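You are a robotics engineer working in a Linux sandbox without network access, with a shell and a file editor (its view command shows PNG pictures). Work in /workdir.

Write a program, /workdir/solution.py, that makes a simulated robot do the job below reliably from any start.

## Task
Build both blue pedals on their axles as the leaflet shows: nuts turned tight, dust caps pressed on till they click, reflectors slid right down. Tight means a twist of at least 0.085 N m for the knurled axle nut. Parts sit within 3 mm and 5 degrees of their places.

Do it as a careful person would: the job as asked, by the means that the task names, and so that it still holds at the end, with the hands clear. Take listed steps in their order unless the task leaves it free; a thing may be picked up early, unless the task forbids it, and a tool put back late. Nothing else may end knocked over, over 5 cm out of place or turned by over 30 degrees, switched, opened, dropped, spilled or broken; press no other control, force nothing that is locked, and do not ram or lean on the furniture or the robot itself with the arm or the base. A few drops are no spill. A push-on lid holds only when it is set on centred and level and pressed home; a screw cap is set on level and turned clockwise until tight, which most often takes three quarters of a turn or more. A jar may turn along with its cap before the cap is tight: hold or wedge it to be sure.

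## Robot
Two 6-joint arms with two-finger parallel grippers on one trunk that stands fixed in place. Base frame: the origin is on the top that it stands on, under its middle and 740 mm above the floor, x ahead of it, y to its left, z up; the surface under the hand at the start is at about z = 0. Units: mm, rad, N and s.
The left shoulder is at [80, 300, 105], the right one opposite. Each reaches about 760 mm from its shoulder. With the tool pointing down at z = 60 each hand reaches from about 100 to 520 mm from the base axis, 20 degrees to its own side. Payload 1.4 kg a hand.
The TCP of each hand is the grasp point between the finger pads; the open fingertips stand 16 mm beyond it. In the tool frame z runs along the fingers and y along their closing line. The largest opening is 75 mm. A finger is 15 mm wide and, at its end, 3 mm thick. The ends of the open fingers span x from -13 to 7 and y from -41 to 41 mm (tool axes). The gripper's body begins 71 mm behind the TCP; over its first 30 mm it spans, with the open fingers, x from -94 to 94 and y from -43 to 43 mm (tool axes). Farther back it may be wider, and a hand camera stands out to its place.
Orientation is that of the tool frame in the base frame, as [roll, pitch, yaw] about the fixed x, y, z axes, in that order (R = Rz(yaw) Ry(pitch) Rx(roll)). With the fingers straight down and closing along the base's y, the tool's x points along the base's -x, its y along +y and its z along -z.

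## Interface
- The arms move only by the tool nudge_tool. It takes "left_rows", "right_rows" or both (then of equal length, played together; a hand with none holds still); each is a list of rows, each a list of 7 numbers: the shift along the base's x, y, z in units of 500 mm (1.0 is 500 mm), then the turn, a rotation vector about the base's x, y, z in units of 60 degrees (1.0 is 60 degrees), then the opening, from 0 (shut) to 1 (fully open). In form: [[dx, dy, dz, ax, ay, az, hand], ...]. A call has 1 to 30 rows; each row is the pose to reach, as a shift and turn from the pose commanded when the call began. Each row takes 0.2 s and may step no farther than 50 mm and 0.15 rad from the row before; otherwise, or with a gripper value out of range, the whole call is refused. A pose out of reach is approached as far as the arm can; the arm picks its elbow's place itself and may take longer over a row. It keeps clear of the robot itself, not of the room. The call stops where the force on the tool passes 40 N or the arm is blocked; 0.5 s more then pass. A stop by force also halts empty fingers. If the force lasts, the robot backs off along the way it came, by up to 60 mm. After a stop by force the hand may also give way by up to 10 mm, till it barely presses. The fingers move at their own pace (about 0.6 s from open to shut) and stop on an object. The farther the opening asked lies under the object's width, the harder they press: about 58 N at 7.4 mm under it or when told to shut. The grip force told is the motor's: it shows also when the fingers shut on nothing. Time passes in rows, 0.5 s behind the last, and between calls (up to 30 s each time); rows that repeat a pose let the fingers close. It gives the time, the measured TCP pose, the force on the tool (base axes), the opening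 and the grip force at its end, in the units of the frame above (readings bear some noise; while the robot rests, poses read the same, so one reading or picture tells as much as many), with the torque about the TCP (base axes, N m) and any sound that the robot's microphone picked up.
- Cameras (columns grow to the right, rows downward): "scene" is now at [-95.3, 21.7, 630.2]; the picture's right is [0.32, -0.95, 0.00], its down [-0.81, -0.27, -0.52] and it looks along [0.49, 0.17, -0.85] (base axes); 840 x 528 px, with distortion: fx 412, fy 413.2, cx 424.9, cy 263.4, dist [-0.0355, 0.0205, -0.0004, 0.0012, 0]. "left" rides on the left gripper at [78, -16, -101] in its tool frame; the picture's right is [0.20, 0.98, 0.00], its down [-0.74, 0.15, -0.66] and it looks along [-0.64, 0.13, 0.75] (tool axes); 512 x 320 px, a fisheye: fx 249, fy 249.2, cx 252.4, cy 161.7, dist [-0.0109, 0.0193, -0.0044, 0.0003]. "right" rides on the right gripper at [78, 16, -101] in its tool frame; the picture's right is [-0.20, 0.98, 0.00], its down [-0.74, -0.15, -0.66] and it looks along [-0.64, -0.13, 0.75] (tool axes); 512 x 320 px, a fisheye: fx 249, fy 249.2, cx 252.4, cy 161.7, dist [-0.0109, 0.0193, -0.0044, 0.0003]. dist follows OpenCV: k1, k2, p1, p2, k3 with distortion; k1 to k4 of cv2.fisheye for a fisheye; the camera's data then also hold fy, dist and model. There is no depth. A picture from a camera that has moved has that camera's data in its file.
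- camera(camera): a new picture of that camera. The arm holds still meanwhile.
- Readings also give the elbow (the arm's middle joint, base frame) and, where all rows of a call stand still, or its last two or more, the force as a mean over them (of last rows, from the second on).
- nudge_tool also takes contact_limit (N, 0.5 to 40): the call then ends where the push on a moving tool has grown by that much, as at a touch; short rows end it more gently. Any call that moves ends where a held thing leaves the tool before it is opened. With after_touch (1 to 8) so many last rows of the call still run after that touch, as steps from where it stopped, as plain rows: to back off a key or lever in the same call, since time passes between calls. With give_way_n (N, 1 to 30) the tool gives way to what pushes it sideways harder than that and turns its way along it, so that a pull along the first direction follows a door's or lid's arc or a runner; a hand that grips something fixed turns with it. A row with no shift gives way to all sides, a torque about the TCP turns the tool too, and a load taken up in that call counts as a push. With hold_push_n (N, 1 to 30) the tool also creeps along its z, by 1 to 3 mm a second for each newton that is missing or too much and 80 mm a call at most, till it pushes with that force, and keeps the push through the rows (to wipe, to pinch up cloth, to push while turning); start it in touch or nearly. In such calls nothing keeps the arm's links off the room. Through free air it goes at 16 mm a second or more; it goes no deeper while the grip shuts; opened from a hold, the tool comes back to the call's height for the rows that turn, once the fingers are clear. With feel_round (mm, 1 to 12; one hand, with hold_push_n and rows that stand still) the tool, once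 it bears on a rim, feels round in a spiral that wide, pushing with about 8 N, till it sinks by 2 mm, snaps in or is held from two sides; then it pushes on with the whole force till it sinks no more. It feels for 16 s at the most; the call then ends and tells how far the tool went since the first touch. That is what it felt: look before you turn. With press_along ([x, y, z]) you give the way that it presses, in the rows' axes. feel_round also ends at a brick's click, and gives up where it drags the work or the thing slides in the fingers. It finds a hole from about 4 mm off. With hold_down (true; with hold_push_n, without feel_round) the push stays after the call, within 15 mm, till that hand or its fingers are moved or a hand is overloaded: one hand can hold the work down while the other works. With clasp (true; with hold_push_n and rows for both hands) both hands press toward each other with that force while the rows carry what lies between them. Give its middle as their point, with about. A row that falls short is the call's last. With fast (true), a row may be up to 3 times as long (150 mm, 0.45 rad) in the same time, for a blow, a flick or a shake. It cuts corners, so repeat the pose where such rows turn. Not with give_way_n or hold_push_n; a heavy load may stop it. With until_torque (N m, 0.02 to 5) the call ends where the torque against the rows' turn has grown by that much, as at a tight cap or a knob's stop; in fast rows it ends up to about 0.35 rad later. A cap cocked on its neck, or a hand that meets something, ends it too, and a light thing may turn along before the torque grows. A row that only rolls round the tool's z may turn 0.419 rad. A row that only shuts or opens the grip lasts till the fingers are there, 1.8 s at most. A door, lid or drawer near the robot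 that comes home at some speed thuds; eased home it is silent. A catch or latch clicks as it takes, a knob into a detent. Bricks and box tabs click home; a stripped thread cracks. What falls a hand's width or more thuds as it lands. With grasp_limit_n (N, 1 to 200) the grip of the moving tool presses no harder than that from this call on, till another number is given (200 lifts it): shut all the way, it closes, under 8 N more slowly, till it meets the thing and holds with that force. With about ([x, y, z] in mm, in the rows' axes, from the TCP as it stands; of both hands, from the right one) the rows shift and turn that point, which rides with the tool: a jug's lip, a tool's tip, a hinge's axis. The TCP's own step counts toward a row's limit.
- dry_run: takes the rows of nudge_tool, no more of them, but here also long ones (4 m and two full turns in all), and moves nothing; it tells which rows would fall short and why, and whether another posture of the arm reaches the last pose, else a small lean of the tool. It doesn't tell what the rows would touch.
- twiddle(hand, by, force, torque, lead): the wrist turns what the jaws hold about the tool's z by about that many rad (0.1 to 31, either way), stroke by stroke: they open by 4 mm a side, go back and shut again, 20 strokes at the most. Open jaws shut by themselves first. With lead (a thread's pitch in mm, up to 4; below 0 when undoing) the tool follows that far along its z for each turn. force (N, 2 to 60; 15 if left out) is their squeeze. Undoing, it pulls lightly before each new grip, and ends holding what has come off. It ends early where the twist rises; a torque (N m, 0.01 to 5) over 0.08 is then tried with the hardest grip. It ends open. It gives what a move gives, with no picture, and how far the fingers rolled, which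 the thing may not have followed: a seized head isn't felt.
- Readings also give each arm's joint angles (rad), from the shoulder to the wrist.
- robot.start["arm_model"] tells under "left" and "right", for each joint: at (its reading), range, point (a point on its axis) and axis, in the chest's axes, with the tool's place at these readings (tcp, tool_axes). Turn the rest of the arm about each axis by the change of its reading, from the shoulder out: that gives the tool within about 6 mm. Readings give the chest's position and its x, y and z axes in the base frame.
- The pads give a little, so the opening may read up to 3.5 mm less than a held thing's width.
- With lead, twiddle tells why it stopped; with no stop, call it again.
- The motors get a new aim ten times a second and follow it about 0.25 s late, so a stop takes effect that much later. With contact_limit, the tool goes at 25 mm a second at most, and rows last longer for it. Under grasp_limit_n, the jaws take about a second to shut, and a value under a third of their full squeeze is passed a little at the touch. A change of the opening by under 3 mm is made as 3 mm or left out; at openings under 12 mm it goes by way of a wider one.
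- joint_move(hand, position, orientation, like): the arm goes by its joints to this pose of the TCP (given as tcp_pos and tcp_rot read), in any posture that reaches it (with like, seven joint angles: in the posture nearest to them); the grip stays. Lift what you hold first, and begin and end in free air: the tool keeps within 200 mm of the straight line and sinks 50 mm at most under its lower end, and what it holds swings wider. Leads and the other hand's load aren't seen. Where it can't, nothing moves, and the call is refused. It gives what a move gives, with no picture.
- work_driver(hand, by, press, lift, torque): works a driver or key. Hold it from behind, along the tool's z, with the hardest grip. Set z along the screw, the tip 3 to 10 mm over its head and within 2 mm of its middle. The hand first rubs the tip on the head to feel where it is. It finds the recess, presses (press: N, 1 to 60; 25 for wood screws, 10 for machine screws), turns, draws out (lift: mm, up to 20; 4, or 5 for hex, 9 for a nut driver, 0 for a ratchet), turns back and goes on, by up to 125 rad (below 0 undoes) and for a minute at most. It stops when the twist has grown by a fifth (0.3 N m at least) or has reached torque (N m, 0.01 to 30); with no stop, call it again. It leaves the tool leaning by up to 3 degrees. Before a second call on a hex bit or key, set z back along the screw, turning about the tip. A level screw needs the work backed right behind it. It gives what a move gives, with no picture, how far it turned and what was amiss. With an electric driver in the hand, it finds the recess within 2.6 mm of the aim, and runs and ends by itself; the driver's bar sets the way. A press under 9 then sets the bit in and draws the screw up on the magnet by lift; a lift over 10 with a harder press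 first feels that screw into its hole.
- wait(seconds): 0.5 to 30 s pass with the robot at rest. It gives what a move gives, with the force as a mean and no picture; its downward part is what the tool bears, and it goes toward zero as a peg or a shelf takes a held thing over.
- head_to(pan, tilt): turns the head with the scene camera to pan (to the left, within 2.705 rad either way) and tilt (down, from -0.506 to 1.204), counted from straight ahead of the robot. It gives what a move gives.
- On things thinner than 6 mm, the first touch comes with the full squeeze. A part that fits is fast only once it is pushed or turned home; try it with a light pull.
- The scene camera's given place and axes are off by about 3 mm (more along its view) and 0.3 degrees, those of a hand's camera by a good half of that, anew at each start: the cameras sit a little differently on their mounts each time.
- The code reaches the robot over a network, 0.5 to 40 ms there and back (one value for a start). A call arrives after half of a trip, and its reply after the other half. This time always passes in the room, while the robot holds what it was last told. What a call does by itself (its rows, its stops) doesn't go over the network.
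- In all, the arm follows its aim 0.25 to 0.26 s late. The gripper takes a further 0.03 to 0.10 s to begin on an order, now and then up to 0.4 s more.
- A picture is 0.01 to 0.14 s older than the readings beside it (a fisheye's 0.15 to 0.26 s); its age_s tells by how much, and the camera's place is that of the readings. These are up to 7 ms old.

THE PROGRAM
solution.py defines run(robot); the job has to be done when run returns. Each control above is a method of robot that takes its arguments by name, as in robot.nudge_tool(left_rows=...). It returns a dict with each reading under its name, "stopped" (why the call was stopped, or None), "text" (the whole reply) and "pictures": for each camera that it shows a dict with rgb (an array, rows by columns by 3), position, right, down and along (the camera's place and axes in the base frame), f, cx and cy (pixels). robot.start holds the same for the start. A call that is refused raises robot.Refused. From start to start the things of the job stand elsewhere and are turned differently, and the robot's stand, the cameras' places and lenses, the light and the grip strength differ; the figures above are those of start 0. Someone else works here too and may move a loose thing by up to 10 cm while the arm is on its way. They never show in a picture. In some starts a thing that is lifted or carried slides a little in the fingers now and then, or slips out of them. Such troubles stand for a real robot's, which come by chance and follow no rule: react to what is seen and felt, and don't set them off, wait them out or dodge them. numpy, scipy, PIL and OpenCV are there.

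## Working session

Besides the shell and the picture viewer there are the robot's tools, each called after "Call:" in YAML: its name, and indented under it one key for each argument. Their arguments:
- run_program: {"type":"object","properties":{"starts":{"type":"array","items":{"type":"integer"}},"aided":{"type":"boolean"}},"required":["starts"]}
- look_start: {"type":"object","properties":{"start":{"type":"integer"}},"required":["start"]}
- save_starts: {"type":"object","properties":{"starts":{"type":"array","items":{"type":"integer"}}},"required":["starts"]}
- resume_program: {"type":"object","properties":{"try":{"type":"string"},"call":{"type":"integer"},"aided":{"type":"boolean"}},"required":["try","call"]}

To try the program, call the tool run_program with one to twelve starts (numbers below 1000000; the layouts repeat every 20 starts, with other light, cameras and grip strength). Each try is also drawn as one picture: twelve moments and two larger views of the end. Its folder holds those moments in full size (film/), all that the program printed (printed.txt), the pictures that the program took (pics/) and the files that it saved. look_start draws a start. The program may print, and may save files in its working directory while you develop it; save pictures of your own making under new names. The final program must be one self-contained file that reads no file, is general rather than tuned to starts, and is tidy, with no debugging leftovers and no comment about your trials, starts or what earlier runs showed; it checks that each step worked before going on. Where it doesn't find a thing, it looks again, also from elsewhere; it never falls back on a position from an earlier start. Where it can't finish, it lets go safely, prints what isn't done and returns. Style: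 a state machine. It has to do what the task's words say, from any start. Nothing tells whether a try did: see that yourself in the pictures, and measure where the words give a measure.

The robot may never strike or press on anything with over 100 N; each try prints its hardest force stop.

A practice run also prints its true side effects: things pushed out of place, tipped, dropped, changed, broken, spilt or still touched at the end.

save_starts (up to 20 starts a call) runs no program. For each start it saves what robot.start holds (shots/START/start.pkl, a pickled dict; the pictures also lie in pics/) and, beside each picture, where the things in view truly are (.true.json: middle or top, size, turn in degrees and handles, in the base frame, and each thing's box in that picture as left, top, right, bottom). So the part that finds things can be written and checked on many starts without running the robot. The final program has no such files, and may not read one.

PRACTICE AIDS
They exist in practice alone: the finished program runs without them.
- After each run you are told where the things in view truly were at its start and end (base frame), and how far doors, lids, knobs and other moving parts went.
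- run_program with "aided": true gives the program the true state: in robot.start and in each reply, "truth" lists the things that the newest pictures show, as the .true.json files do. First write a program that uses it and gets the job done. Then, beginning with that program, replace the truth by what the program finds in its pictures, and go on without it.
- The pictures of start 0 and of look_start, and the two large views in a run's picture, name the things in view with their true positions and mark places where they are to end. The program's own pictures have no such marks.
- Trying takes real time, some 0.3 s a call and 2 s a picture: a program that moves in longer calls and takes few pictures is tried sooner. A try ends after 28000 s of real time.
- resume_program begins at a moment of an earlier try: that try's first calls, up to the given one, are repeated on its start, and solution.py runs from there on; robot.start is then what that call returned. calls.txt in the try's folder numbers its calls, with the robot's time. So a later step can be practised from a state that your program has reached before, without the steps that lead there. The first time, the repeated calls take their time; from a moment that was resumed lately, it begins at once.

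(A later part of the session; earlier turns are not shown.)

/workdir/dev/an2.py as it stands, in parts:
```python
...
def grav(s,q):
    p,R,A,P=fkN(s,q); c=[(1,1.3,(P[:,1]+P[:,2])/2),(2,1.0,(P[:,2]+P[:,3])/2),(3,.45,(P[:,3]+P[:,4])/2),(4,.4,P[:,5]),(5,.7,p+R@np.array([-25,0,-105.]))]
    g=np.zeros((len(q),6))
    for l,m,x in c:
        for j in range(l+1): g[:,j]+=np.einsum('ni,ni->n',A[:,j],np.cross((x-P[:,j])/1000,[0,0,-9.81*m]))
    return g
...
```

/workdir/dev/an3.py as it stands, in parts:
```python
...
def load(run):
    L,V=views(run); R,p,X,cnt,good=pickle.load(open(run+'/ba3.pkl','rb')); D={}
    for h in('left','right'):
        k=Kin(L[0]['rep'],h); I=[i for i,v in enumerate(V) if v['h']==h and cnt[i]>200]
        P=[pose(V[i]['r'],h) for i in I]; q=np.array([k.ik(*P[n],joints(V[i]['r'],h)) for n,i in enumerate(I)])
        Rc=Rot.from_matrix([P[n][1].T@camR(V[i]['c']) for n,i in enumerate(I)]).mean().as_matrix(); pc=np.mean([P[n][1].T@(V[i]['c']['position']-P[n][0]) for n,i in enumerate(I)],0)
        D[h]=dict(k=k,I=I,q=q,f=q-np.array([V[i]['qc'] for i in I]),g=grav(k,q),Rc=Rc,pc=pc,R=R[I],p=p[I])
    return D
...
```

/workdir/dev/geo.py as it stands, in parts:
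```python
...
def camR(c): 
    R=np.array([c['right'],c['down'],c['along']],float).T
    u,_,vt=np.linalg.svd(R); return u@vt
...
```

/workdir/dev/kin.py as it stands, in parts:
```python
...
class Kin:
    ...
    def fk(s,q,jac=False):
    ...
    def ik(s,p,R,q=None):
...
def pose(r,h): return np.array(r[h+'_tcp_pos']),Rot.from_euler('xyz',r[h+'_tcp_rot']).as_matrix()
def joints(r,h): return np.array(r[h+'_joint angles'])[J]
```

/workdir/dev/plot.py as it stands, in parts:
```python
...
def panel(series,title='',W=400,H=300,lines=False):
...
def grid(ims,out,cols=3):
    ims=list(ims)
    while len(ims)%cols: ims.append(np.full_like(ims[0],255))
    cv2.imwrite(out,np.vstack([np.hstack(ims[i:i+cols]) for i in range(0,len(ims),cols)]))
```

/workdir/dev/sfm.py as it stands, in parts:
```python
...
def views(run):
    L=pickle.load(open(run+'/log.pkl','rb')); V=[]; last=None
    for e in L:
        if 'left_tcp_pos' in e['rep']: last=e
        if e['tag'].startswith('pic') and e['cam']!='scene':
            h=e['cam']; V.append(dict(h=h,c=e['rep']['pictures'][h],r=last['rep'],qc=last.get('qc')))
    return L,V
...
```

```bash
cd /workdir; cat > dev/an4.py <<'E'
from an2 import *
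np.set_printoptions(precision=2)
for run in ('runs/006_start0','runs/006_start7'):
    L=pickle.load(open(run+'/log.pkl','rb'))
    for h in('left','right'):
        k=Kin(L[0]['rep'],h); W=[];F=[];JJ=[]
        for e in L:
            if e.get('h')==h and 'qc' in e and e.get('hold',0)>0:
                r=e['rep']; q=k.ik(*pose(r,h),joints(r,h)); _,_,Jm=k.fk(q,True); Jm[:3]/=1000
                W.append(np.r_[r[h+'_mean force'],r[h+'_ft_torque']]); F.append(q-e['qc']); JJ.append(Jm)
        W=np.array(W);F=np.array(F);JJ=np.array(JJ)
        for name,M in (('full',np.linalg.inv(JJ.transpose(0,2,1))[:,:3]),('fonly',np.linalg.pinv(JJ[:,:3].transpose(0,2,1)))):
            A=(M*F[:,None,:]).reshape(-1,6); A=np.c_[A,np.tile(np.eye(3),(len(F),1))]; y=W[:,:3].ravel(); c=np.linalg.lstsq(A,y,rcond=None)[0]
            print(run[-6:],h,name,c,'res %.2f of %.2f'%((A@c-y).std(),y.std()))
        M=np.linalg.inv(JJ.transpose(0,2,1))[:,3:]
        A=(M*F[:,None,:]).reshape(-1,6); y=W[:,3:].ravel(); c=np.linalg.lstsq(A,y,rcond=None)[0]
        print('   torque',c,'res %.3f of %.3f'%((A@c-y).std(),y.std()))
print([e for e in L if e['tag']=='cal'][3]['rep']['text'])
E
python3 dev/an4.py
```

```text
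start0 left full [27.94 25.59 22.22  1.42 -6.11  4.19  0.09 -0.03  0.06] res 0.72 of 2.90
start0 left fonly [ 33.22  15.04 119.89  -0.88   1.49  34.31   0.07   0.02  -0.25] res 1.10 of 2.90
   torque [ 0.32  0.06 -0.26  2.53  2.29  3.21] res 0.032 of 0.066
start0 right full [19.62 20.75 20.99 -1.07  5.24  2.6   0.31  0.28  0.24] res 0.94 of 2.88
start0 right fonly [ 31.25  16.16 140.76  -2.03  -0.32  12.44   0.08   0.06  -0.24] res 1.36 of 2.88
   torque [ 2.73 -0.3  -0.    2.09  2.85  2.01] res 0.032 of 0.063
start7 left full [24.45 27.93 21.03  6.31  4.72  2.94 -0.06 -0.04  0.01] res 0.77 of 2.85
start7 left fonly [ 28.59  12.08 116.79  -9.06  -1.85  59.81  -0.09  -0.02  -0.27] res 1.18 of 2.85
   torque [ 1.12 -0.04 -0.68  3.23  2.86  3.34] res 0.031 of 0.070
start7 right full [19.89 32.77 18.27  2.08  2.27  1.87  0.25  0.45  0.32] res 1.06 of 2.99
start7 right fonly [ 29.43  15.31 132.28  -0.65  -1.61   3.31   0.08   0.15  -0.15] res 1.71 of 2.99
   torque [-1.21 -0.29  0.11  2.22  2.35  2.78] res 0.031 of 0.069
time: 12.7
left_tcp_pos: [303.9, -30.6, 202.5]
left_tcp_rot: [-3.098, 0.487, 2.546]
left_force: [-1.2, 2.8, -3.0]
left_mean force: [-0.65, 1.97, -3.33]
left_ft_torque: [-0.02, -0.1, -0.06]
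left_width: 75.0
left_gripper_force: 0.1
left_joint angles: [0.951, 0.302, 0.0, 1.19, 1.175, 1.693, 0.316]
left_elbow: [116.9, 220.0, 356.9]
right_tcp_pos: [397.1, -289.8, 173.5]
right_tcp_rot: [3.126, 0.253, -3.136]
right_force: [1.9, -0.7, 2.2]
right_mean force: [2.33, -0.6, 2.54]
right_ft_torque: [0.06, 0.1, 0.07]
right_width: 75.0
right_gripper_force: 0.1
right_joint angles: [0.021, 0.202, 0.0, 1.393, 1.292, 1.559, 0.017]
right_elbow: [133.1, -298.0, 364.0]
left joints allow a turn about the tool's z of: [2.443, -1.745]
chest position: [0.0, -0.1, 105.0]
chest axes: [[1.0, 0.0, 0.0], [0.0, 1.0, 0.0], [0.0, 0.0, 1.0]]
head pan, tilt: [-0.002, 0.948]
```

```bash
cd /workdir; cat > dev/an5.py <<'E'
from an2 import *
L=pickle.load(open('runs/005_start0/log.pkl','rb')); h='left'; k=Kin(L[0]['rep'],h)
def seq(tag):
    E=[e for e in L if e['tag']==tag]; return np.array([k.ik(*pose(e['rep'],h),joints(e['rep'],h)) for e in E]),np.array([e['qc'] for e in E]),E
q,c,E=seq('sweep'); ims=[panel([((c[:,j]-c[0,j])*1e3,(q[:,j]-c[0,j])*1e3)],f'j{j+1} q vs qc',lines=True,W=500,H=330) for j in range(6)]
q,c,E=seq('rand'); 
ims+=[panel([(np.diff(q[:,j])*1e3,(q-c)[1:,j]*1e3)],f'j{j+1} f vs dq',W=500,H=330) for j in range(6)]
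grid(ims,'v/a.png',3)
E
python3 dev/an5.py
```

```text
(no output)
```

View /workdir/v/a.png

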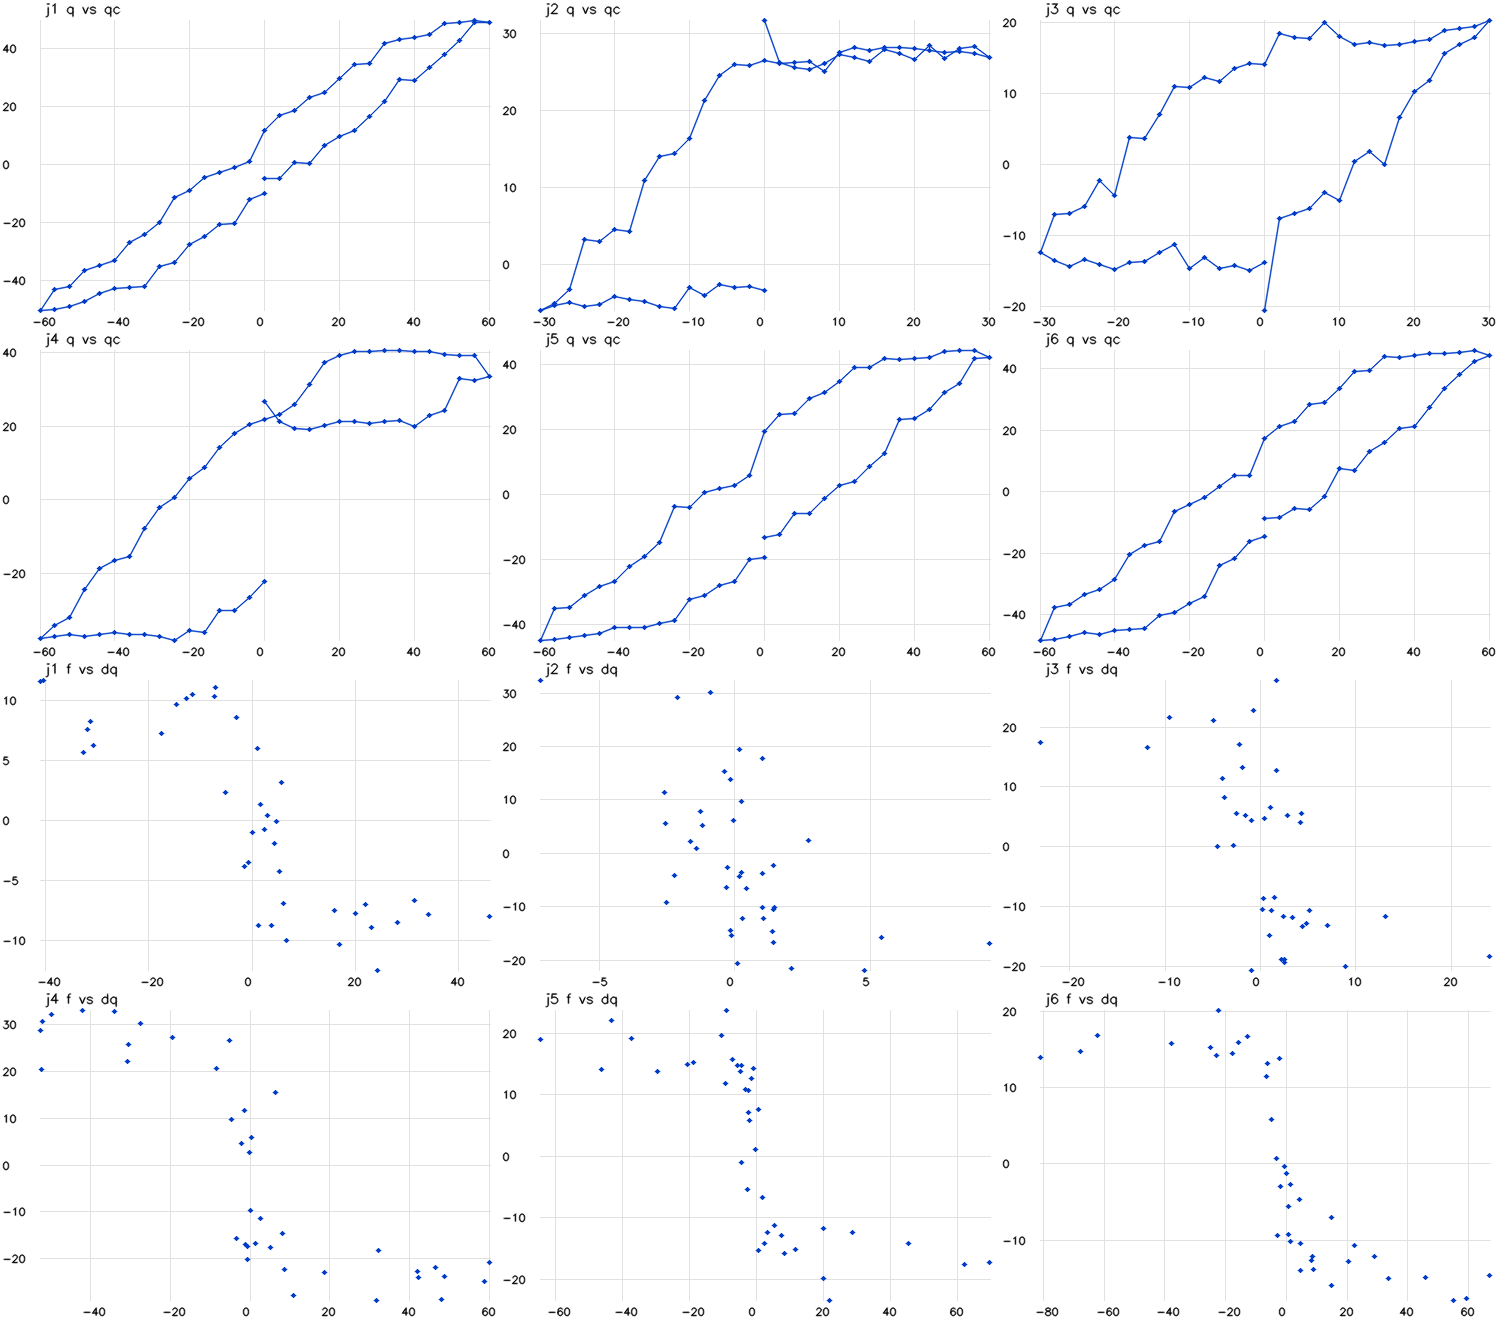

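```bash
cd /workdir; cat > dev/an5.py <<'E'
from an2 import *
L=pickle.load(open('runs/005_start0/log.pkl','rb')); h='left'; k=Kin(L[0]['rep'],h)
E=[e for e in L if e['tag'] in('sweep','wait')]
c0=E[0]['qc']; p0,R0=k.fk(c0)
for e in E[10:42]+E[-7:]:
    r=e['rep']; q=k.ik(*pose(r,h),joints(r,h)); pc,Rc=k.fk(e['qc']); p,R=pose(r,h)
    print('%5.1f %5.1f'%(r['time'],(e['qc']-c0)[0]*1e3),(q-c0)*1e3,((joints(r,h)-c0)*1e3).round().astype(int),p-p0,r['right_tcp_pos'],r['chest position'],r['left_force'])
E
python3 dev/an5.py
```

```text
 12.0  40.0 [28.9 26.6 10.2 20.  23.4 21.1] [30 28  9 21 24 22] [ -7.4  -4.4 -13.1] [398.0, -289.8, 171.0] [-0.0, 0.1, 105.2] [2.5, 0.1, 1.1]
 12.8  44.0 [33.5 28.4 11.7 22.9 26.4 27.3] [33 28 14 21 27 29] [ -8.8  -5.2 -14.3] [398.0, -289.8, 171.0] [-0.0, 0.1, 105.2] [3.4, -0.4, 0.8]
 13.8  48.0 [37.9 26.7 15.6 24.3 31.5 33.5] [38 28 14 24 32 34] [-10.3  -5.5 -14.9] [398.0, -289.8, 171.0] [-0.0, 0.1, 105.2] [1.5, 0.4, 0.3]
 14.7  52.0 [42.6 28.  16.9 33.  34.4 38.2] [42 28 19 31 34 40] [-12.9  -5.6 -16.1] [398.0, -289.8, 171.0] [-0.0, 0.1, 105.2] [1.3, -0.5, 2.7]
 15.4  56.0 [49.  28.2 17.9 32.5 41.9 42.3] [49 28 19 31 41 43] [-13.5  -6.6 -16.4] [398.0, -289.8, 171.0] [-0.0, 0.1, 105.2] [2.9, 0.4, 0.7]
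 16.1  60.0 [49.  26.9 20.3 33.5 42.4 44.3] [49 28 19 35 43 45] [-14.2  -6.2 -16.7] [398.0, -289.8, 171.0] [-0.0, 0.1, 105.2] [2.4, -0.1, 1.5]
 16.9  56.0 [49.8 27.3 19.4 39.3 44.6 46.1] [49 28 19 40 45 47] [-15.2  -5.6 -16.8] [398.0, -289.8, 171.0] [-0.0, 0.1, 105.2] [2.3, 0.5, 0.5]
 17.6  52.0 [48.9 27.6 19.1 39.3 44.3 45.3] [49 28 19 40 45 47] [-15.   -5.4 -16.8] [398.0, -289.8, 171.0] [-0.0, 0.1, 105.2] [0.3, -0.3, 0.8]
 18.4  48.0 [48.7 27.5 18.8 39.7 44.2 45.1] [49 28 19 40 45 47] [-15.   -5.3 -16.7] [398.0, -289.8, 171.0] [-0.0, 0.1, 105.2] [2.2, -1.7, 1.6]
 19.1  44.0 [44.6 27.8 17.6 40.4 42.2 45. ] [44 28 19 40 43 45] [-14.4  -4.4 -16.5] [398.0, -289.8, 171.0] [-0.0, 0.1, 105.2] [0.8, -1.3, 0.1]
 19.9  40.0 [43.8 28.1 17.3 40.4 42.  44.3] [44 28 19 40 43 45] [-14.2  -4.2 -16.5] [398.0, -289.8, 171.0] [-0.0, 0.1, 105.2] [0.2, 0.0, -0.3]
 20.6  36.0 [43.2 28.1 16.9 40.7 41.7 43.6] [42 28 17 38 43 45] [-14.1  -4.  -16.4] [398.0, -289.8, 171.0] [-0.0, 0.1, 105.2] [-1.6, -0.8, -0.3]
 21.4  32.0 [41.5 28.2 16.7 40.8 41.8 43.9] [40 28 19 38 41 45] [-13.8  -3.5 -16.4] [398.0, -289.8, 171.0] [-0.0, 0.1, 105.2] [0.7, -0.6, -0.5]
 22.1  28.0 [34.7 27.8 17.2 40.3 39.2 39.4] [33 28 19 38 38 40] [-12.8  -1.6 -16.4] [398.0, -289.8, 171.0] [-0.0, 0.1, 105.2] [-0.1, -0.8, 0.3]
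 22.9  24.0 [34.5 28.1 16.8 40.4 39.1 39.3] [33 28 17 38 38 38] [-12.7  -1.6 -16.4] [398.0, -289.8, 171.0] [-0.0, 0.1, 105.2] [-0.9, 0.1, -2.0]
 23.6  20.0 [29.5 27.5 17.9 39.4 35.1 33.6] [30 28 17 38 36 34] [-12.1  -0.4 -16.5] [398.0, -289.8, 171.0] [-0.0, 0.1, 105.2] [-1.3, -0.3, -1.5]
 24.4  16.0 [24.7 25.  20.  37.5 31.6 29. ] [24 28 17 38 32 31] [-11.6   0.8 -16.2] [398.0, -289.8, 171.0] [-0.0, 0.1, 105.2] [-0.1, -0.9, 0.6]
 25.1  12.0 [23.1 26.3 17.7 31.4 29.8 28.2] [23 26 17 31 29 27] [ -9.7   0.1 -15.7] [398.0, -289.8, 171.0] [-0.0, 0.1, 105.2] [2.0, -2.7, 0.6]
 25.9   8.0 [18.6 26.2 17.9 25.8 25.2 23. ] [19 26 17 26 25 24] [ -8.1   0.4 -15.5] [398.0, -289.8, 171.0] [-0.0, 0.1, 105.2] [2.3, -1.9, -1.2]
 26.6   4.0 [16.9 26.1 18.4 23.4 24.7 21.4] [16 26 17 24 24 22] [ -7.4   0.7 -15.5] [398.0, -289.8, 171.0] [-0.0, 0.1, 105.2] [1.5, -2.1, -0.7]
 27.5  -0.0 [11.5 26.5 14.  22.  19.4 17.2] [12 26 14 22 20 19] [ -5.8   1.2 -14.3] [398.0, -289.8, 171.0] [-0.0, 0.1, 105.2] [-0.6, -1.2, -2.5]
 28.5  -4.0 [ 1.  25.8 14.3 20.6  5.9  5.4] [ 2 26 14 21  6  6] [ -4.7   2.9 -14.1] [398.0, -289.8, 171.0] [-0.0, 0.1, 105.2] [0.4, -0.6, -1.7]
 29.2  -8.0 [-1.2 25.9 13.4 18.1  3.   5.2] [-2 26 14 17  3  5] [ -3.9   2.8 -13.8] [398.0, -289.8, 171.0] [-0.0, 0.1, 105.2] [0.0, -0.9, -2.1]
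 30.0 -12.0 [-2.9 24.5 11.6 14.3  1.9  1.6] [-2 24 12 14  3  3] [ -2.6   2.8 -12.6] [398.0, -289.8, 171.0] [-0.0, 0.1, 105.2] [0.1, -1.5, -2.1]
 30.8 -16.0 [-4.7 21.3 12.2  8.9  0.8 -1.9] [-5 21 12  7  3 -1] [ -1.5   2.9 -11.4] [398.0, -289.8, 171.0] [-0.0, 0.1, 105.2] [0.7, -1.6, -2.0]
 31.6 -20.0 [-9.  16.4 10.9  6.  -4.  -4.2] [-9 17 10  7 -2 -2] [-0.6  3.4 -9.2] [398.0, -289.8, 171.0] [-0.0, 0.1, 105.2] [-0.3, -1.2, -2.5]
 32.4 -24.0 [-11.2  14.5  11.    0.8  -3.4  -6.4] [-12  15  10   1  -4  -6] [ 0.8  3.8 -8.3] [398.0, -289.8, 171.0] [-0.0, 0.1, 105.2] [0.4, -1.1, -2.6]
 33.2 -28.0 [-20.   14.1   7.   -2.1 -14.7 -16.3] [-19  15   5   0 -15 -16] [ 2.8  4.7 -6.8] [398.0, -289.8, 171.0] [-0.0, 0.1, 105.2] [1.6, -1.6, -1.8]
 33.9 -32.0 [-24.1  11.    3.6  -7.8 -18.9 -17.5] [-24  10   3  -9 -18 -16] [ 4.7  4.7 -4.4] [398.0, -289.8, 171.0] [-0.0, 0.1, 105.2] [0.7, -2.5, -1.5]
 34.7 -36.0 [-27.    4.4   3.8 -15.3 -21.9 -20.3] [-26   5   3 -16 -22 -18] [ 6.1  4.8 -1.7] [398.0, -289.8, 171.0] [-0.0, 0.1, 105.2] [1.7, -1.4, -1.0]
 35.4 -40.0 [-32.9   4.6  -4.3 -16.4 -26.6 -28.4] [-31   5  -4 -18 -25 -27] [8.4 5.6 0.8] [398.0, -289.8, 171.0] [-0.0, 0.1, 105.2] [0.0, -0.6, -2.6]
 36.2 -44.0 [-34.9   3.   -2.4 -18.7 -28.3 -31.9] [-35   5  -4 -18 -29 -30] [8.7 6.1 0.9] [398.0, -289.8, 171.0] [-0.0, 0.1, 105.2] [-0.1, -0.1, -2.1]
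 49.0  -8.0 [-20.3  -3.  -14.3 -30.  -26.7 -21.7] [-21  -4 -14 -32 -27 -22] [10.  -0.7  7.5] [398.0, -289.8, 170.9] [-0.0, 0.1, 105.2] [1.0, 0.3, 2.4]
 49.7  -4.0 [-12.   -2.8 -15.  -26.4 -19.9 -16.2] [-12  -4 -14 -28 -20 -16] [ 8.4 -2.3  7.4] [398.0, -289.8, 170.9] [-0.0, 0.1, 105.2] [3.6, 1.1, 1.8]
 50.6   0.0 [-10.2  -3.3 -13.9 -22.  -19.1 -14.5] [-11  -4 -14 -23 -20 -15] [ 7.  -2.3  6.9] [398.0, -289.8, 170.9] [-0.0, 0.1, 105.2] [1.9, 0.1, 0.9]
 53.2   0.0 [-10.   -3.2 -14.  -21.9 -16.1 -14.3] [-11  -4 -14 -23 -16 -15] [ 7.2 -1.9  6.9] [398.0, -289.8, 170.9] [-0.0, 0.1, 105.2] [1.9, -0.4, 1.8]
 55.7   0.0 [-10.   -3.2 -14.  -21.9 -16.1 -14.3] [-11  -4 -14 -23 -16 -15] [ 7.2 -1.9  6.9] [398.0, -289.8, 170.9] [-0.0, 0.1, 105.2] [1.5, -0.3, 1.7]
 58.3   0.0 [-10.   -3.2 -14.  -21.9 -16.1 -14.3] [-11  -4 -14 -23 -16 -15] [ 7.2 -1.9  6.9] [398.0, -289.8, 170.9] [-0.0, 0.1, 105.2] [2.5, -0.3, 2.6]
 60.8   0.0 [-10.   -3.2 -14.  -21.9 -16.1 -14.3] [-11  -4 -14 -23 -16 -15] [ 7.2 -1.9  6.9] [398.0, -289.8, 170.9] [-0.0, 0.1, 105.2] [1.5, -0.2, 2.1]
```

```bash
cd /workdir; cat > dev/an5.py <<'E'
from an2 import *
np.set_printoptions(precision=2)
for run in ('runs/006_start0','runs/006_start7'):
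  L,V=views(run)
  for h in('left','right'):
    k=Kin(L[0]['rep'],h); res=[];dq=[];cam=[]
    for v in V:
        if v['h']!=h: continue
        r=v['r']; p,R=pose(r,h); qj=joints(r,h); q=qj.copy()
        for _ in range(2):
            p0,R0,Jm=k.fk(q,True); e=np.r_[p-p0,Rot.from_matrix(R@R0.T).as_rotvec(),qj-q]; w=1/np.r_[[.12]*3,[.001]*3,[.0006]*6]
            q=q+np.linalg.lstsq(np.vstack([Jm,np.eye(6)])*w[:,None],e*w,rcond=None)[0]
        res.append(e*np.r_[[1]*3,[1e3]*9]); 
        cam.append(np.r_[R0.T@(v['c']['position']-p0),Rot.from_matrix(R0.T@camR(v['c'])).as_rotvec()*1e3,R.T@(v['c']['position']-p),Rot.from_matrix(R.T@camR(v['c'])).as_rotvec()*1e3])
    res=np.array(res); print(h,'mean',res.mean(0),'\n   sd',res.std(0)); print('  cam sd',np.std(cam,0), np.mean(cam,0)[:6])
print({k:v for k,v in V[3]['c'].items() if k!='rgb'}); print(L[0]['rep']['arm_model'])
E
python3 dev/an5.py
```

```text
left mean [-0.01  0.    0.01  0.05  0.    0.06  0.03  0.06  0.   -0.05 -0.01 -0.02] 
   sd [0.06 0.06 0.05 0.53 0.67 0.65 0.56 0.41 0.36 0.36 0.3  0.25]
  cam sd [0.13 0.14 0.15 0.67 1.06 0.79 0.17 0.19 0.14 0.9  1.26 0.79] [  77.68  -16.63 -102.27 -598.07 -488.76 1303.58]
right mean [ 0.01  0.   -0.   -0.04  0.08  0.07  0.03 -0.11 -0.01  0.02  0.01  0.03] 
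   sd [0.07 0.06 0.05 0.51 0.61 0.59 0.49 0.45 0.41 0.39 0.3  0.23]
  cam sd [0.14 0.14 0.14 0.83 0.65 0.83 0.16 0.19 0.17 0.98 1.02 0.71] [  78.27   15.49  -99.72 -513.29 -632.09 1690.49]
left mean [ 0.01  0.01 -0.    0.03 -0.2  -0.06  0.11  0.01  0.02  0.05 -0.12  0.07] 
   sd [0.06 0.06 0.05 0.62 0.62 0.46 0.44 0.37 0.36 0.31 0.25 0.18]
  cam sd [0.14 0.15 0.13 0.67 0.68 0.78 0.17 0.16 0.15 0.86 0.81 0.71] [  77.69  -16.62 -102.23 -600.11 -489.17 1304.18]
right mean [ 0.01  0.    0.02 -0.2   0.01 -0.05  0.09  0.05  0.14  0.06 -0.09  0.  ] 
   sd [0.07 0.06 0.06 0.69 0.56 0.45 0.44 0.48 0.4  0.46 0.32 0.17]
  cam sd [0.11 0.12 0.14 0.83 0.7  0.54 0.16 0.14 0.16 1.   0.88 0.58] [  78.22   15.56  -99.69 -514.39 -633.76 1689.47]
{'position': array([200.5,  25. , 257.5]), 'right': array([ 0.42,  0.9 , -0.13]), 'down': array([ 0.39, -0.05,  0.92]), 'along': array([ 0.82, -0.44, -0.37]), 'f': 249.0, 'cx': 252.4, 'cy': 161.7, 'fy': 249.2, 'dist': array([-0.01,  0.02, -0.  ,  0.  ]), 'model': 'fisheye', 'age_s': 0.189}
{'left': {'at': [0.01082, 0.43337, 0.0, 1.33588, 1.37008, 1.55055, 0.01815], 'range': [[-2.58309, 3.01942], [-1.53589, 2.05949], [0.0, 0.0], [0.03491, 3.05433], [-1.53589, 1.53589], [0.03491, 3.10669], [-2.05949, 2.05949]], 'point': [[60.0, 300.0, -40.9], [80.0, 299.8, 0.0], [80.0, 299.8, 0.0], [190.9, 298.6, 239.6], [442.9, 295.8, 250.2], [482.5, 295.4, 176.2], [443.1, 295.1, 140.9]], 'axis': [[0.0, 0.0, -1.0], [0.0109, 0.9999, 0.0], [0.0, 0.0, 0.0], [0.0109, 0.9999, 0.0], [0.0109, 0.9999, 0.0], [0.9999, -0.0109, 0.0022], [-0.002, 0.0203, 0.9998]], 'slides': [False, False, False, False, False, False, False], 'tcp': [399.4, 292.1, 9.8], 'tool_axes': [[-1.0, -0.0073, -0.0018], [-0.0073, 0.9998, -0.0203], [0.002, -0.0203, -0.9998]]}, 'right': {'at': [0.0089, 0.44628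, 0.0, 1.29242, 1.40813, 1.55073, 0.01518], 'range': [[-2.58309, 3.01942], [-1.53589, 2.05949], [0.0, 0.0], [0.03491, 3.05433], [-1.53589, 1.53589], [0.03491, 3.10669], [-2.05949, 2.05949]], 'point': [[60.0, -300.0, -40.9], [80.0, -299.8, 0.0], [80.0, -299.8, 0.0], [193.9, -298.8, 238.2], [445.5, -296.6, 256.4], [484.6, -296.2, 182.2], [444.9, -295.9, 147.1]], 'axis': [[0.0, 0.0, 1.0], [-0.0088, 1.0, 0.0], [0.0, 0.0, 0.0], [-0.0088, 1.0, 0.0], [-0.0088, 1.0, 0.0], [-0.9999, -0.0088, 0.0052], [-0.0054, 0.02, -0.9998]], 'slides': [False, False, False, False, False, False, False], 'tcp': [400.2, -293.0, 16.4], 'tool_axes': [[-1.0, 0.0063, 0.0055], [0.0064, 0.9998, 0.02], [-0.0054, 0.02, -0.9998]]}}
```

```bash
cd /workdir; python3 - <<'E'
import json,pickle,numpy as np
names={}
for s in range(20):
    T={}
    for c in('scene','left','right'):
        for t in json.load(open(f'shots/{s}/pics/000_{c}.true.json'))['things']:
            T[(t['name'],tuple(t.get('centre',t.get('top',[]))))]=t
    st=pickle.load(open(f'shots/{s}/start.pkl','rb'))
    g=lambda n:' '.join('(%d,%d%s)'%(*t['centre'][:2],',%d'%t['yaw'] if n in('pedal body','pedal parts board') else '') for t in T.values() if t['name']==n)
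    print(s,'R',g('pedal parts board'),'B',g('pedal body'),'N',g('knurled axle nut'),'C',g('pedal dust cap'))
    for t in T.values():
        if 'centre' in t: names.setdefault(t['name'],[]).append(t['centre']+t['size'])
for n,v in names.items():
    v=np.array(v); print(n,len(v),v[:,:2].min(0),v[:,:2].max(0),np.median(v[:,2:],0))
E
```

```text
0 R  B (165,217,153) (258,-205,177) N (448,201) (427,-150) C (286,262) (476,-131)
1 R  B (163,111,89) (438,-101,-144) N (451,222) (312,-100) C (542,293) (255,-91)
2 R  B (402,55,-89) (275,-112,-89) N (401,133) (402,-73) C (218,201) (426,-179)
3 R  B (417,227,175) (394,-179,-5) N (317,46) (443,-134) C (318,266) (278,-174)
4 R  B (459,126,-91) (310,-183,77) N (315,5) (427,-99) C (444,216) (402,-182)
5 R  B (468,91,-155) (406,-166,-52) N (440,251) (426,-65) C (305,193) (289,-80)
6 R  B (428,277,56) (453,-119,-66) N (303,172) (296,-125) C (271,229) (371,-184)
7 R  B (297,309,172) (126,-37,31) N (418,235) (390,-173) C (432,278) (346,-248)
8 R  B (414,300,-17) (476,-3,76) N (310,168) (334,-105) C (224,258) (385,-162)
9 R  B (418,260,-46) (402,-138,177) N (270,233) (303,-58) C (376,358) (317,-157)
10 R  B (468,285,4) (384,-177,158) N (318,156) (461,-114) C (334,308) (246,-189)
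11 R  B (397,156,141) (430,-193,107) N (235,78) (260,-176) C (254,165) (327,-272)
12 R  B (127,172,-119) (466,31,162) N (359,291) (405,-98) C (315,203) (404,-164)
13 R  B (468,137,-134) (215,-200,-18) N (381,286) (313,-79) C (287,267) (423,-121)
14 R  B (319,189,-108) (406,-76,-82) N (255,43) (251,-12) C (407,222) (264,-183)
15 R  B (449,174,131) (421,-171,-149) N (380,232) (481,-50) C (366,298) (229,-208)
16 R  B (133,144,-169) (428,-224,102) N (315,56) (321,-87) C (285,308) (336,-139)
17 R  B (165,90,-87) (464,-37,104) N (339,264) (341,-142) C (394,206) (473,-261)
18 R  B (456,119,-128) (132,74,-20) N (341,252) (398,-131) C (400,264) (414,-213)
19 R  B (452,145,-87) (180,-127,-81) N (320,101) (307,45) C (408,273) (413,-211)
large red bearing 40 [ 169. -201.] [299. 244.] [17. 22. 22.  8.]
pedal body 40 [ 126. -224.] [476. 309.] [39. 87. 30. 78.]
small green bearing 40 [ 168. -256.] [309. 299.] [17. 19. 19.  7.]
pedal reflector 80 [ 169. -145.] [289. 188.] [37.  7. 16. 64.]
knurled axle nut 40 [ 235. -176.] [481. 291.] [ 6. 18. 18. 11.]
pedal dust cap 40 [ 218. -272.] [542. 358.] [11. 27. 27. 21.]
arbor spacer 34 [ 315. -400.] [ 425. -250.] [ 6. 24. 24. 12.]
folded grey shorts 2 [306. 410.] [306. 410.] [ 24. 317. 278.  16.]
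steel wire wheel 1 [ 315. -350.] [ 315. -350.] [65. 56. 56. 12.]
stripping disc 2 [ 375. -430.] [ 375. -330.] [ 7. 56. 56. 13.]
brass wheel 1 [ 275. -330.] [ 275. -330.] [ 6. 56. 56. 12.]
```

```bash
mkdir -p /workdir/src; cd /workdir; cat > src/a_base.py <<'E'
import cv2
import numpy as np
from scipy.spatial.transform import Rotation

SIDES = ("left", "right")
UP = np.array([0.0, 0.0, 1.0])


# ---------------------------------------------------------------- poses

def turn(vector):
    """Rotation matrix of a rotation vector."""
    return cv2.Rodrigues(np.array(vector, float))[0]


def turn_of(matrix):
    """Rotation vector of a rotation matrix."""
    return Rotation.from_matrix(matrix[:3, :3]).as_rotvec()


def frame(position=(0, 0, 0), rotation=None):
    pose = np.eye(4)
    pose[:3, 3] = position
    if rotation is not None:
        pose[:3, :3] = rotation
    return pose


def upright(x, y, z=0.0, yaw=0.0):
    return frame((x, y, z), turn(UP * yaw))


def nudged(six):
    return frame(six[:3], turn(six[3:]))


def inverse(pose):
    return frame(-pose[:3, :3].T @ pose[:3, 3], pose[:3, :3].T)


def carry(pose, points):
    return np.asarray(points, float) @ pose[:3, :3].T + pose[:3, 3]


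def shifted(pose, shift):
    return frame(pose[:3, 3] + shift, pose[:3, :3])


def difference(goal, pose):
    """Shift and turn, in outer axes, that lead from pose to goal."""
    return np.r_[goal[:3, 3] - pose[:3, 3], turn_of(goal[:3, :3] @ pose[:3, :3].T)]


def between(first, last, share):
    step = difference(last, first) * share
    return frame(first[:3, 3] + step[:3], turn(step[3:]) @ first[:3, :3])


def yaw_of(pose):
    return np.arctan2(pose[1, 0], pose[0, 0])


def wrapped(angle, period=2 * np.pi):
    return (angle + period / 2) % period - period / 2


def unit(vectors):
    return vectors / (np.linalg.norm(vectors, axis=-1, keepdims=True) + 1e-12)


def tool_axes(heading, lean, roll=0.0):
    """Fingers down, leaning out toward heading, then rolled about themselves."""
    return turn(UP * heading) @ turn((0, -lean, 0)) @ np.diag([-1.0, 1, -1]) @ turn(UP * roll)


# ---------------------------------------------------------------- arms

class Arm:
    """Kinematics of one arm, its readings and the command that it was last given."""

    JOINTS = [0, 1, 3, 4, 5, 6]
    STIFFNESS = np.array([80.0, 80, 80, 10, 10, 10])
    FRICTION = np.array([8.0, 23, 21, 24, 17, 15]) / 1000
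    SAG = np.array([0.0, 0, 4, 0, 0, 0]) / 1000

    def __init__(self, start, side):
        model = start["arm_model"][side]
        chest = np.array(start["chest position"], float).round()
        self.side = side
        self.home = np.array(model["at"])[self.JOINTS]
        self.limits = np.array(model["range"])[self.JOINTS]
        self.points = np.array(model["point"])[self.JOINTS] + chest
        self.axes = unit(np.array(model["axis"])[self.JOINTS])
        self.rest = frame(np.array(model["tcp"]) + chest,
                          Rotation.from_matrix(np.array(model["tool_axes"]).T).as_matrix())
        self.foot = self.points[0]
        self.read(start)
        self.command = self.q.copy()
        self.opening = self.width

    def chain(self, q):
        """Tool pose, and each joint's axis and place."""
        rotation, shift = np.eye(3), np.zeros(3)
        axes, points = np.empty((6, 3)), np.empty((6, 3))
        for i in range(6):
            axes[i] = rotation @ self.axes[i]
            points[i] = rotation @ self.points[i] + shift
            rotation = rotation @ turn(self.axes[i] * (q[i] - self.home[i]))
            shift = points[i] - rotation @ self.points[i]
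        return frame(shift, rotation) @ self.rest, axes, points

    def pose(self, q):
        return self.chain(q)[0]

    def jacobian(self, q, point=None):
        tool, axes, points = self.chain(q)
        point = tool[:3, 3] if point is None else point
        return np.vstack([np.cross(axes, point - points).T, axes.T])

    def joints_for(self, goal, q=None):
        """Joint angles that reach a pose, or None."""
        if q is None:
            heading = np.arctan2(*(goal[:3, 3] - self.foot)[1::-1])
            roll = wrapped(np.arctan2(-goal[1, 0], -goal[0, 0]) - heading)
            q = self.home.copy()
            q[0], q[5] = heading * self.axes[0, 2], roll * np.sign(self.axes[5, 2])
        for _ in range(40):
            tool, axes, points = self.chain(q)
            error = difference(goal, tool)
            if np.abs(error[:3]).max() < 2e-3 and np.abs(error[3:]).max() < 2e-5:
                return q
            jacobian = np.vstack([np.cross(axes, tool[:3, 3] - points).T, axes.T])
            step = np.linalg.lstsq(jacobian, error, rcond=None)[0]
            q = q + step * min(1.0, 0.4 / np.abs(step).max())
        return None

    def room(self, q):
        """Distance of the nearest joint from its limit."""
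        return -1.0 if q is None else min((q - self.limits[:, 0]).min(), (self.limits[:, 1] - q).min())

    def weight_torque(self, q):
        tool, axes, points = self.chain(q)
        masses = ((1, 1.3, (points[1] + points[2]) / 2), (2, 1.0, (points[2] + points[3]) / 2),
                  (3, 0.45, (points[3] + points[4]) / 2), (4, 0.4, points[5]),
                  (5, 0.7, carry(tool, (-25, 0, -105))))
        torque = np.zeros(6)
        for link, mass, centre in masses:
            lever = centre - points[:link + 1]
            torque[:link + 1] += mass * 9.81e-3 * (axes[:link + 1, 1] * lever[:, 0] - axes[:link + 1, 0] * lever[:, 1])
        return torque

    def read(self, reply):
        """Blend the rounded pose and joint readings into one set of joint angles."""
        told = frame(reply[self.side + "_tcp_pos"],
                     Rotation.from_euler("xyz", reply[self.side + "_tcp_rot"]).as_matrix())
        q = np.array(reply[self.side + "_joint angles"], float)[self.JOINTS]
        weights = 1 / np.r_[[0.12] * 3, [0.0008] * 3, [0.0006] * 6]
        rows = np.vstack([self.jacobian(q), np.eye(6)]) * weights[:, None]
        error = np.r_[difference(told, self.pose(q)), np.zeros(6)] * weights
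        self.q = q + np.linalg.lstsq(rows, error, rcond=None)[0]
        self.width = float(reply[self.side + "_width"])
        self.grip = float(reply[self.side + "_gripper_force"])

    @property
    def lag(self):
        return self.q - self.command

    def rows(self, commands, openings):
        """Rows of nudge_tool for a list of joint commands."""
        origin = self.pose(self.command)
        scale = np.r_[[500.0] * 3, [np.radians(60)] * 3]
        return [(difference(self.pose(q), origin) / scale).tolist() + [float(np.clip(opening / 75, 0, 1))]
                for q, opening in zip(commands, openings)]
E
cat > dev/xl.py <<'E'

import pickle
np.set_printoptions(precision=2, suppress=True, linewidth=200)
rad=np.radians
class X:
    def __init__(s,robot):
        s.r=robot; s.A={h:Arm(robot.start,h) for h in SIDES}; s.log=[dict(tag='start',rep=robot.start)]
    def keep(s,tag,rep,**kw):
        if 'left_tcp_pos' in rep:
            for a in s.A.values(): a.read(rep)
        s.log.append(dict(tag=tag,rep=rep,q={h:a.q.copy() for h,a in s.A.items()},c={h:a.command.copy() for h,a in s.A.items()},w={h:a.width for h,a in s.A.items()},**kw)); return rep
    def jm(s,h,T):
        a=s.A[h]; r=s.r.joint_move(hand=h,position=T[:3,3].tolist(),orientation=Rotation.from_matrix(T[:3,:3]).as_euler('xyz').tolist())
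        a.command=a.joints_for(T); return s.keep('jm',r)
    def play(s,h,cmds,op=None,tag='play',**kw):
        a=s.A[h]
        if op is not None: a.opening=op
        r=s.r.nudge_tool(**{h+'_rows':a.rows(cmds,[a.opening]*len(cmds))}); a.command=np.array(cmds[-1]); s.keep(tag,r,h=h,**kw)
        if r['stopped']: print('STOP',r['stopped'])
        return r
    def toq(s,h,q,n=1,hold=3,**kw):
        a=s.A[h]; d=difference(a.pose(q),a.pose(a.command))
        n=int(max(n,np.ceil(np.linalg.norm(d[:3])/30),np.ceil(np.linalg.norm(d[3:])/0.1)))
        return s.play(h,[a.command+(q-a.command)*(i+1)/n for i in range(n)]+[q]*hold,**kw)
    def pic(s,c,tag=''): return s.keep('pic',s.r.camera(camera=c),cam=c,note=tag)['pictures'][c]
def run(robot):
    x=X(robot)
    try: main(robot,x)
    finally: pickle.dump(x.log,open('log.pkl','wb'))
E
cat > dev/e4.py <<'E'
def main(robot,x):
    rng=np.random.default_rng(0); h='left'; a=x.A[h]
    x.jm(h,frame((400,290,170),tool_axes(0,rad(15))))
    q0=a.joints_for(frame((385,60,175),tool_axes(rad(-36),rad(22)))); x.toq(h,q0)
    F=a.FRICTION; s=np.array([1,1,1,-1,1,1.])
    for D,n in((.012,1),(.012,3),(.025,1),(.025,3),(.05,2)):
        for i in range(14):
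            q=q0+rng.uniform(-1,1,6)*.004
            back=q-s*(D+F)-a.SAG; end=q+s*F-a.SAG; begin=q-s*(D-F)-a.SAG
            x.play(h,[back,back]+([begin] if n>1 else [])+[begin+(end-begin)*(k+1)/n for k in range(n)]+[end]*2,tag=f're {D} {n}',goal=q)
            if i%4==0: x.play(h,[end]*3,tag=f'after {D} {n}',goal=q)
    for step in(.002,.005,.010):
        for sg in(1,-1):
            q=a.command+sg*s*.06; x.play(h,[q]*3,tag='load')
            for i in range(10):
                q=q+sg*s*step; x.play(h,[q]*3,tag=f'step {step} {sg}',goal=q)
            x.toq(h,q0)
    for j in (0,3,4):
        x.toq(h,q0-s*.05); x.toq(h,q0); c=a.command.copy()
        for d in list(np.linspace(0,1.8,7))+list(np.linspace(1.8,0,7)):
            e=c.copy(); e[j]-=s[j]*F[j]*d; x.play(h,[e]*2,tag=f'pre {j}',goal=e)
E
cat src/a_base.py dev/xl.py dev/e4.py > solution.py; python3 -c "
import pickle,sys; exec(open('solution.py').read())
st=pickle.load(open('shots/0/start.pkl','rb')); a=Arm(st,'left'); print(a.q, a.joints_for(frame((385,60,175),tool_axes(rad(-36),rad(22)))), a.weight_torque(a.q))
import time; t=time.time(); [a.chain(a.q) for i in range(1000)]; print(time.time()-t)
sys.path.insert(0,'dev'); import an2; print(an2.grav(an2.Kin(st,'left'),a.q[None]))"
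```

```text
[0.01 0.43 1.34 1.37 1.55 0.02] [0.64 0.35 1.22 1.19 1.57 0.01] [ 0.    8.51  5.03 -0.04  0.01 -0.  ]
0.07387781143188477
[[ 0.   8.5  5.  -0.   0.  -0. ]]
```

Call:
run_program:
  starts: [0]

```text
start 0: the program crashed; ended at 126 s after 75 calls; force stops 0; side effects: none; picture: runs/007_start0/film.png
truly, at the start (base frame, mm): large red bearing middle [256.0, 127.0, 17.0], turned -90.0 degrees; pedal body middle [165.0, 217.0, 39.0], turned 153.0 degrees; small green bearing middle [256.0, 182.0, 17.0], turned -90.0 degrees; pedal reflector middle [255.0, 71.0, 37.0], turned -90.0 degrees; pedal reflector middle [255.0, 35.0, 37.0], turned -90.0 degrees; large red bearing middle [254.0, -93.0, 17.0], turned -90.0 degrees; pedal body middle [258.0, -205.0, 39.0], turned 177.0 degrees; small green bearing middle [253.0, -148.0, 17.0], turned -90.0 degrees; pedal reflector middle [255.0, -1.0, 37.0], turned -90.0 degrees; pedal reflector middle [254.0, -37.0, 37.0], turned -90.0 degrees; knurled axle nut middle [448.0, 201.0, 6.0], turned 96.0 degrees; pedal dust cap middle [286.0, 262.0, 11.0], turned 53.0 degrees; knurled axle nut middle [427.0, -150.0, 6.0], turned 131.0 degrees; pedal dust cap middle [476.0, -131.0, 11.0], turned 128.0 degrees; arbor spacer middle [425.0, -300.0, 6.0], turned -90.0 degrees; arbor spacer middle [315.0, -400.0, 77.0], turned -90.0 degrees
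truly, at the end (base frame, mm): large red bearing middle [256.0, 127.0, 17.0], turned -90.0 degrees; pedal body middle [165.0, 217.0, 39.0], turned 153.0 degrees; small green bearing middle [256.0, 182.0, 17.0], turned -90.0 degrees; pedal reflector middle [255.0, 71.0, 37.0], turned -90.0 degrees; pedal reflector middle [255.0, 35.0, 37.0], turned -90.0 degrees; large red bearing middle [254.0, -93.0, 17.0], turned -90.0 degrees; pedal body middle [258.0, -205.0, 39.0], turned 177.0 degrees; small green bearing middle [253.0, -148.0, 17.0], turned -90.0 degrees; pedal reflector middle [255.0, -1.0, 37.0], turned -90.0 degrees; pedal reflector middle [254.0, -37.0, 37.0], turned -90.0 degrees; knurled axle nut middle [448.0, 201.0, 6.0], turned 96.0 degrees; pedal dust cap middle [286.0, 262.0, 11.0], turned 53.0 degrees; knurled axle nut middle [427.0, -150.0, 6.0], turned 131.0 degrees; pedal dust cap middle [476.0, -131.0, 11.0], turned 128.0 degrees; arbor spacer middle [425.0, -300.0, 6.0], turned -90.0 degrees; arbor spacer middle [315.0, -400.0, 77.0], turned -90.0 degrees
Traceback (most recent call last):
  File "solution.py", line 201, in run
    try: main(robot,x)
         ~~~~^^^^^^^^^
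  File "solution.py", line 212, in main
    x.play(h,[back,back]+([begin] if n>1 else [])+[begin+(end-begin)*(k+1)/n for k in range(n)]+[end]*2,tag=f're {D} {n}',goal=q)
    ~~~~~~^^^^^^^^^^^^^^^^^^^^^^^^^^^^^^^^^^^^^^^^^^^^^^^^^^^^^^^^^^^^^^^^^^^^^^^^^^^^^^^^^^^^^^^^^^^^^^^^^^^^^^^^^^^^^^^^^^^^^^^
  File "solution.py", line 191, in play
    r=s.r.nudge_tool(**{h+'_rows':a.rows(cmds,[a.opening]*len(cmds))}); a.command=np.array(cmds[-1]); s.keep(tag,r,h=h,**kw)
Refused: row 1 steps farther than a row can; nothing moved
```

```bash
cd /workdir; cat > dev/an6.py <<'E'
import pickle,sys,numpy as np
np.set_printoptions(precision=1, suppress=True, linewidth=200)
L=pickle.load(open(sys.argv[1]+'/log.pkl','rb'))
tags=[]
for e in L:
    if e['tag'] not in tags: tags.append(e['tag'])
for t in tags:
    I=[i for i,e in enumerate(L) if e['tag']==t and 'goal' in e]
    if not I: continue
    err=np.array([L[i]['q']['left']-L[i]['goal'] for i in I])*1e3; d=np.array([L[i]['q']['left']-L[i-1]['q']['left'] for i in I])*1e3
    if t.startswith('after'): print(t,'moved',np.abs(d).max(0))
    elif t.startswith('re'): print(t,'mean',err.mean(0),'sd',err.std(0), 'dt',np.mean([L[i]['rep']['time']-L[i-1]['rep']['time'] for i in I]).round(2))
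    elif t.startswith('step'): print(t,'lag',err.mean(0),'sd',err.std(0))
    else: print(t); print(d.cumsum(0)[:,int(t[-1])])
    if t in sys.argv[2:]: print(err)
E
python3 dev/an6.py runs/007_start0 "re 0.025 3"
```

```text
re 0.012 1 mean [-0.3  0.1  4.7 -2.6  2.7  1.6] sd [1.5 3.3 6.2 4.4 2.2 2.4] dt 1.56
after 0.012 1 moved [0.1 0.2 0.  0.4 0.  0.3]
re 0.012 3 mean [-1.3  1.7  4.2 -2.6  0.9  0.6] sd [1.6 1.6 4.4 2.9 2.6 2.4] dt 2.15
after 0.012 3 moved [0.1 0.2 0.  0.2 0.2 1.3]
re 0.025 1 mean [ 0.8  2.3  3.7 -2.   2.8  2.4] sd [1.7 4.7 7.8 5.5 2.7 1.9] dt 1.56
after 0.025 1 moved [0.4 4.5 0.3 1.  1.3 0.2]
re 0.025 3 mean [-0.9 -0.7  4.7 -3.4  2.   1.4] sd [1.3 3.6 4.  3.2 2.6 1.8] dt 2.15
[[-1.1 -3.   4.4 -3.3  0.6  0.9]
 [-2.5  4.8 -0.7  2.7 -0.6  1.9]
 [-0.8  3.6 -0.9 -1.6 -2.4 -0.2]
 [-2.7  5.3  1.6 -0.6  1.4  2.3]
 [-0.5 -2.3  4.5 -5.4  5.9  2.1]
 [-0.5 -9.3 13.1 -9.7  2.   4.2]
 [ 1.9 -3.2  6.1 -5.   5.8 -0.1]
 [-1.3 -3.1  6.6 -2.8  0.6 -3. ]
 [-2.  -1.4  5.8 -4.3  1.5  1.9]
 [ 1.1 -0.2  2.9 -2.8  6.6  2.2]
 [-1.8 -0.2  2.7 -2.1  0.5  3.3]
 [-1.6 -1.9 10.3 -6.5  0.6  2.9]
 [-1.3  1.   0.7  1.   0.2 -0.6]
 [ 0.9  0.4  9.2 -7.2  5.   1.9]]
after 0.025 3 moved [0.1 0.4 1.4 0.5 0.  0.1]
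```

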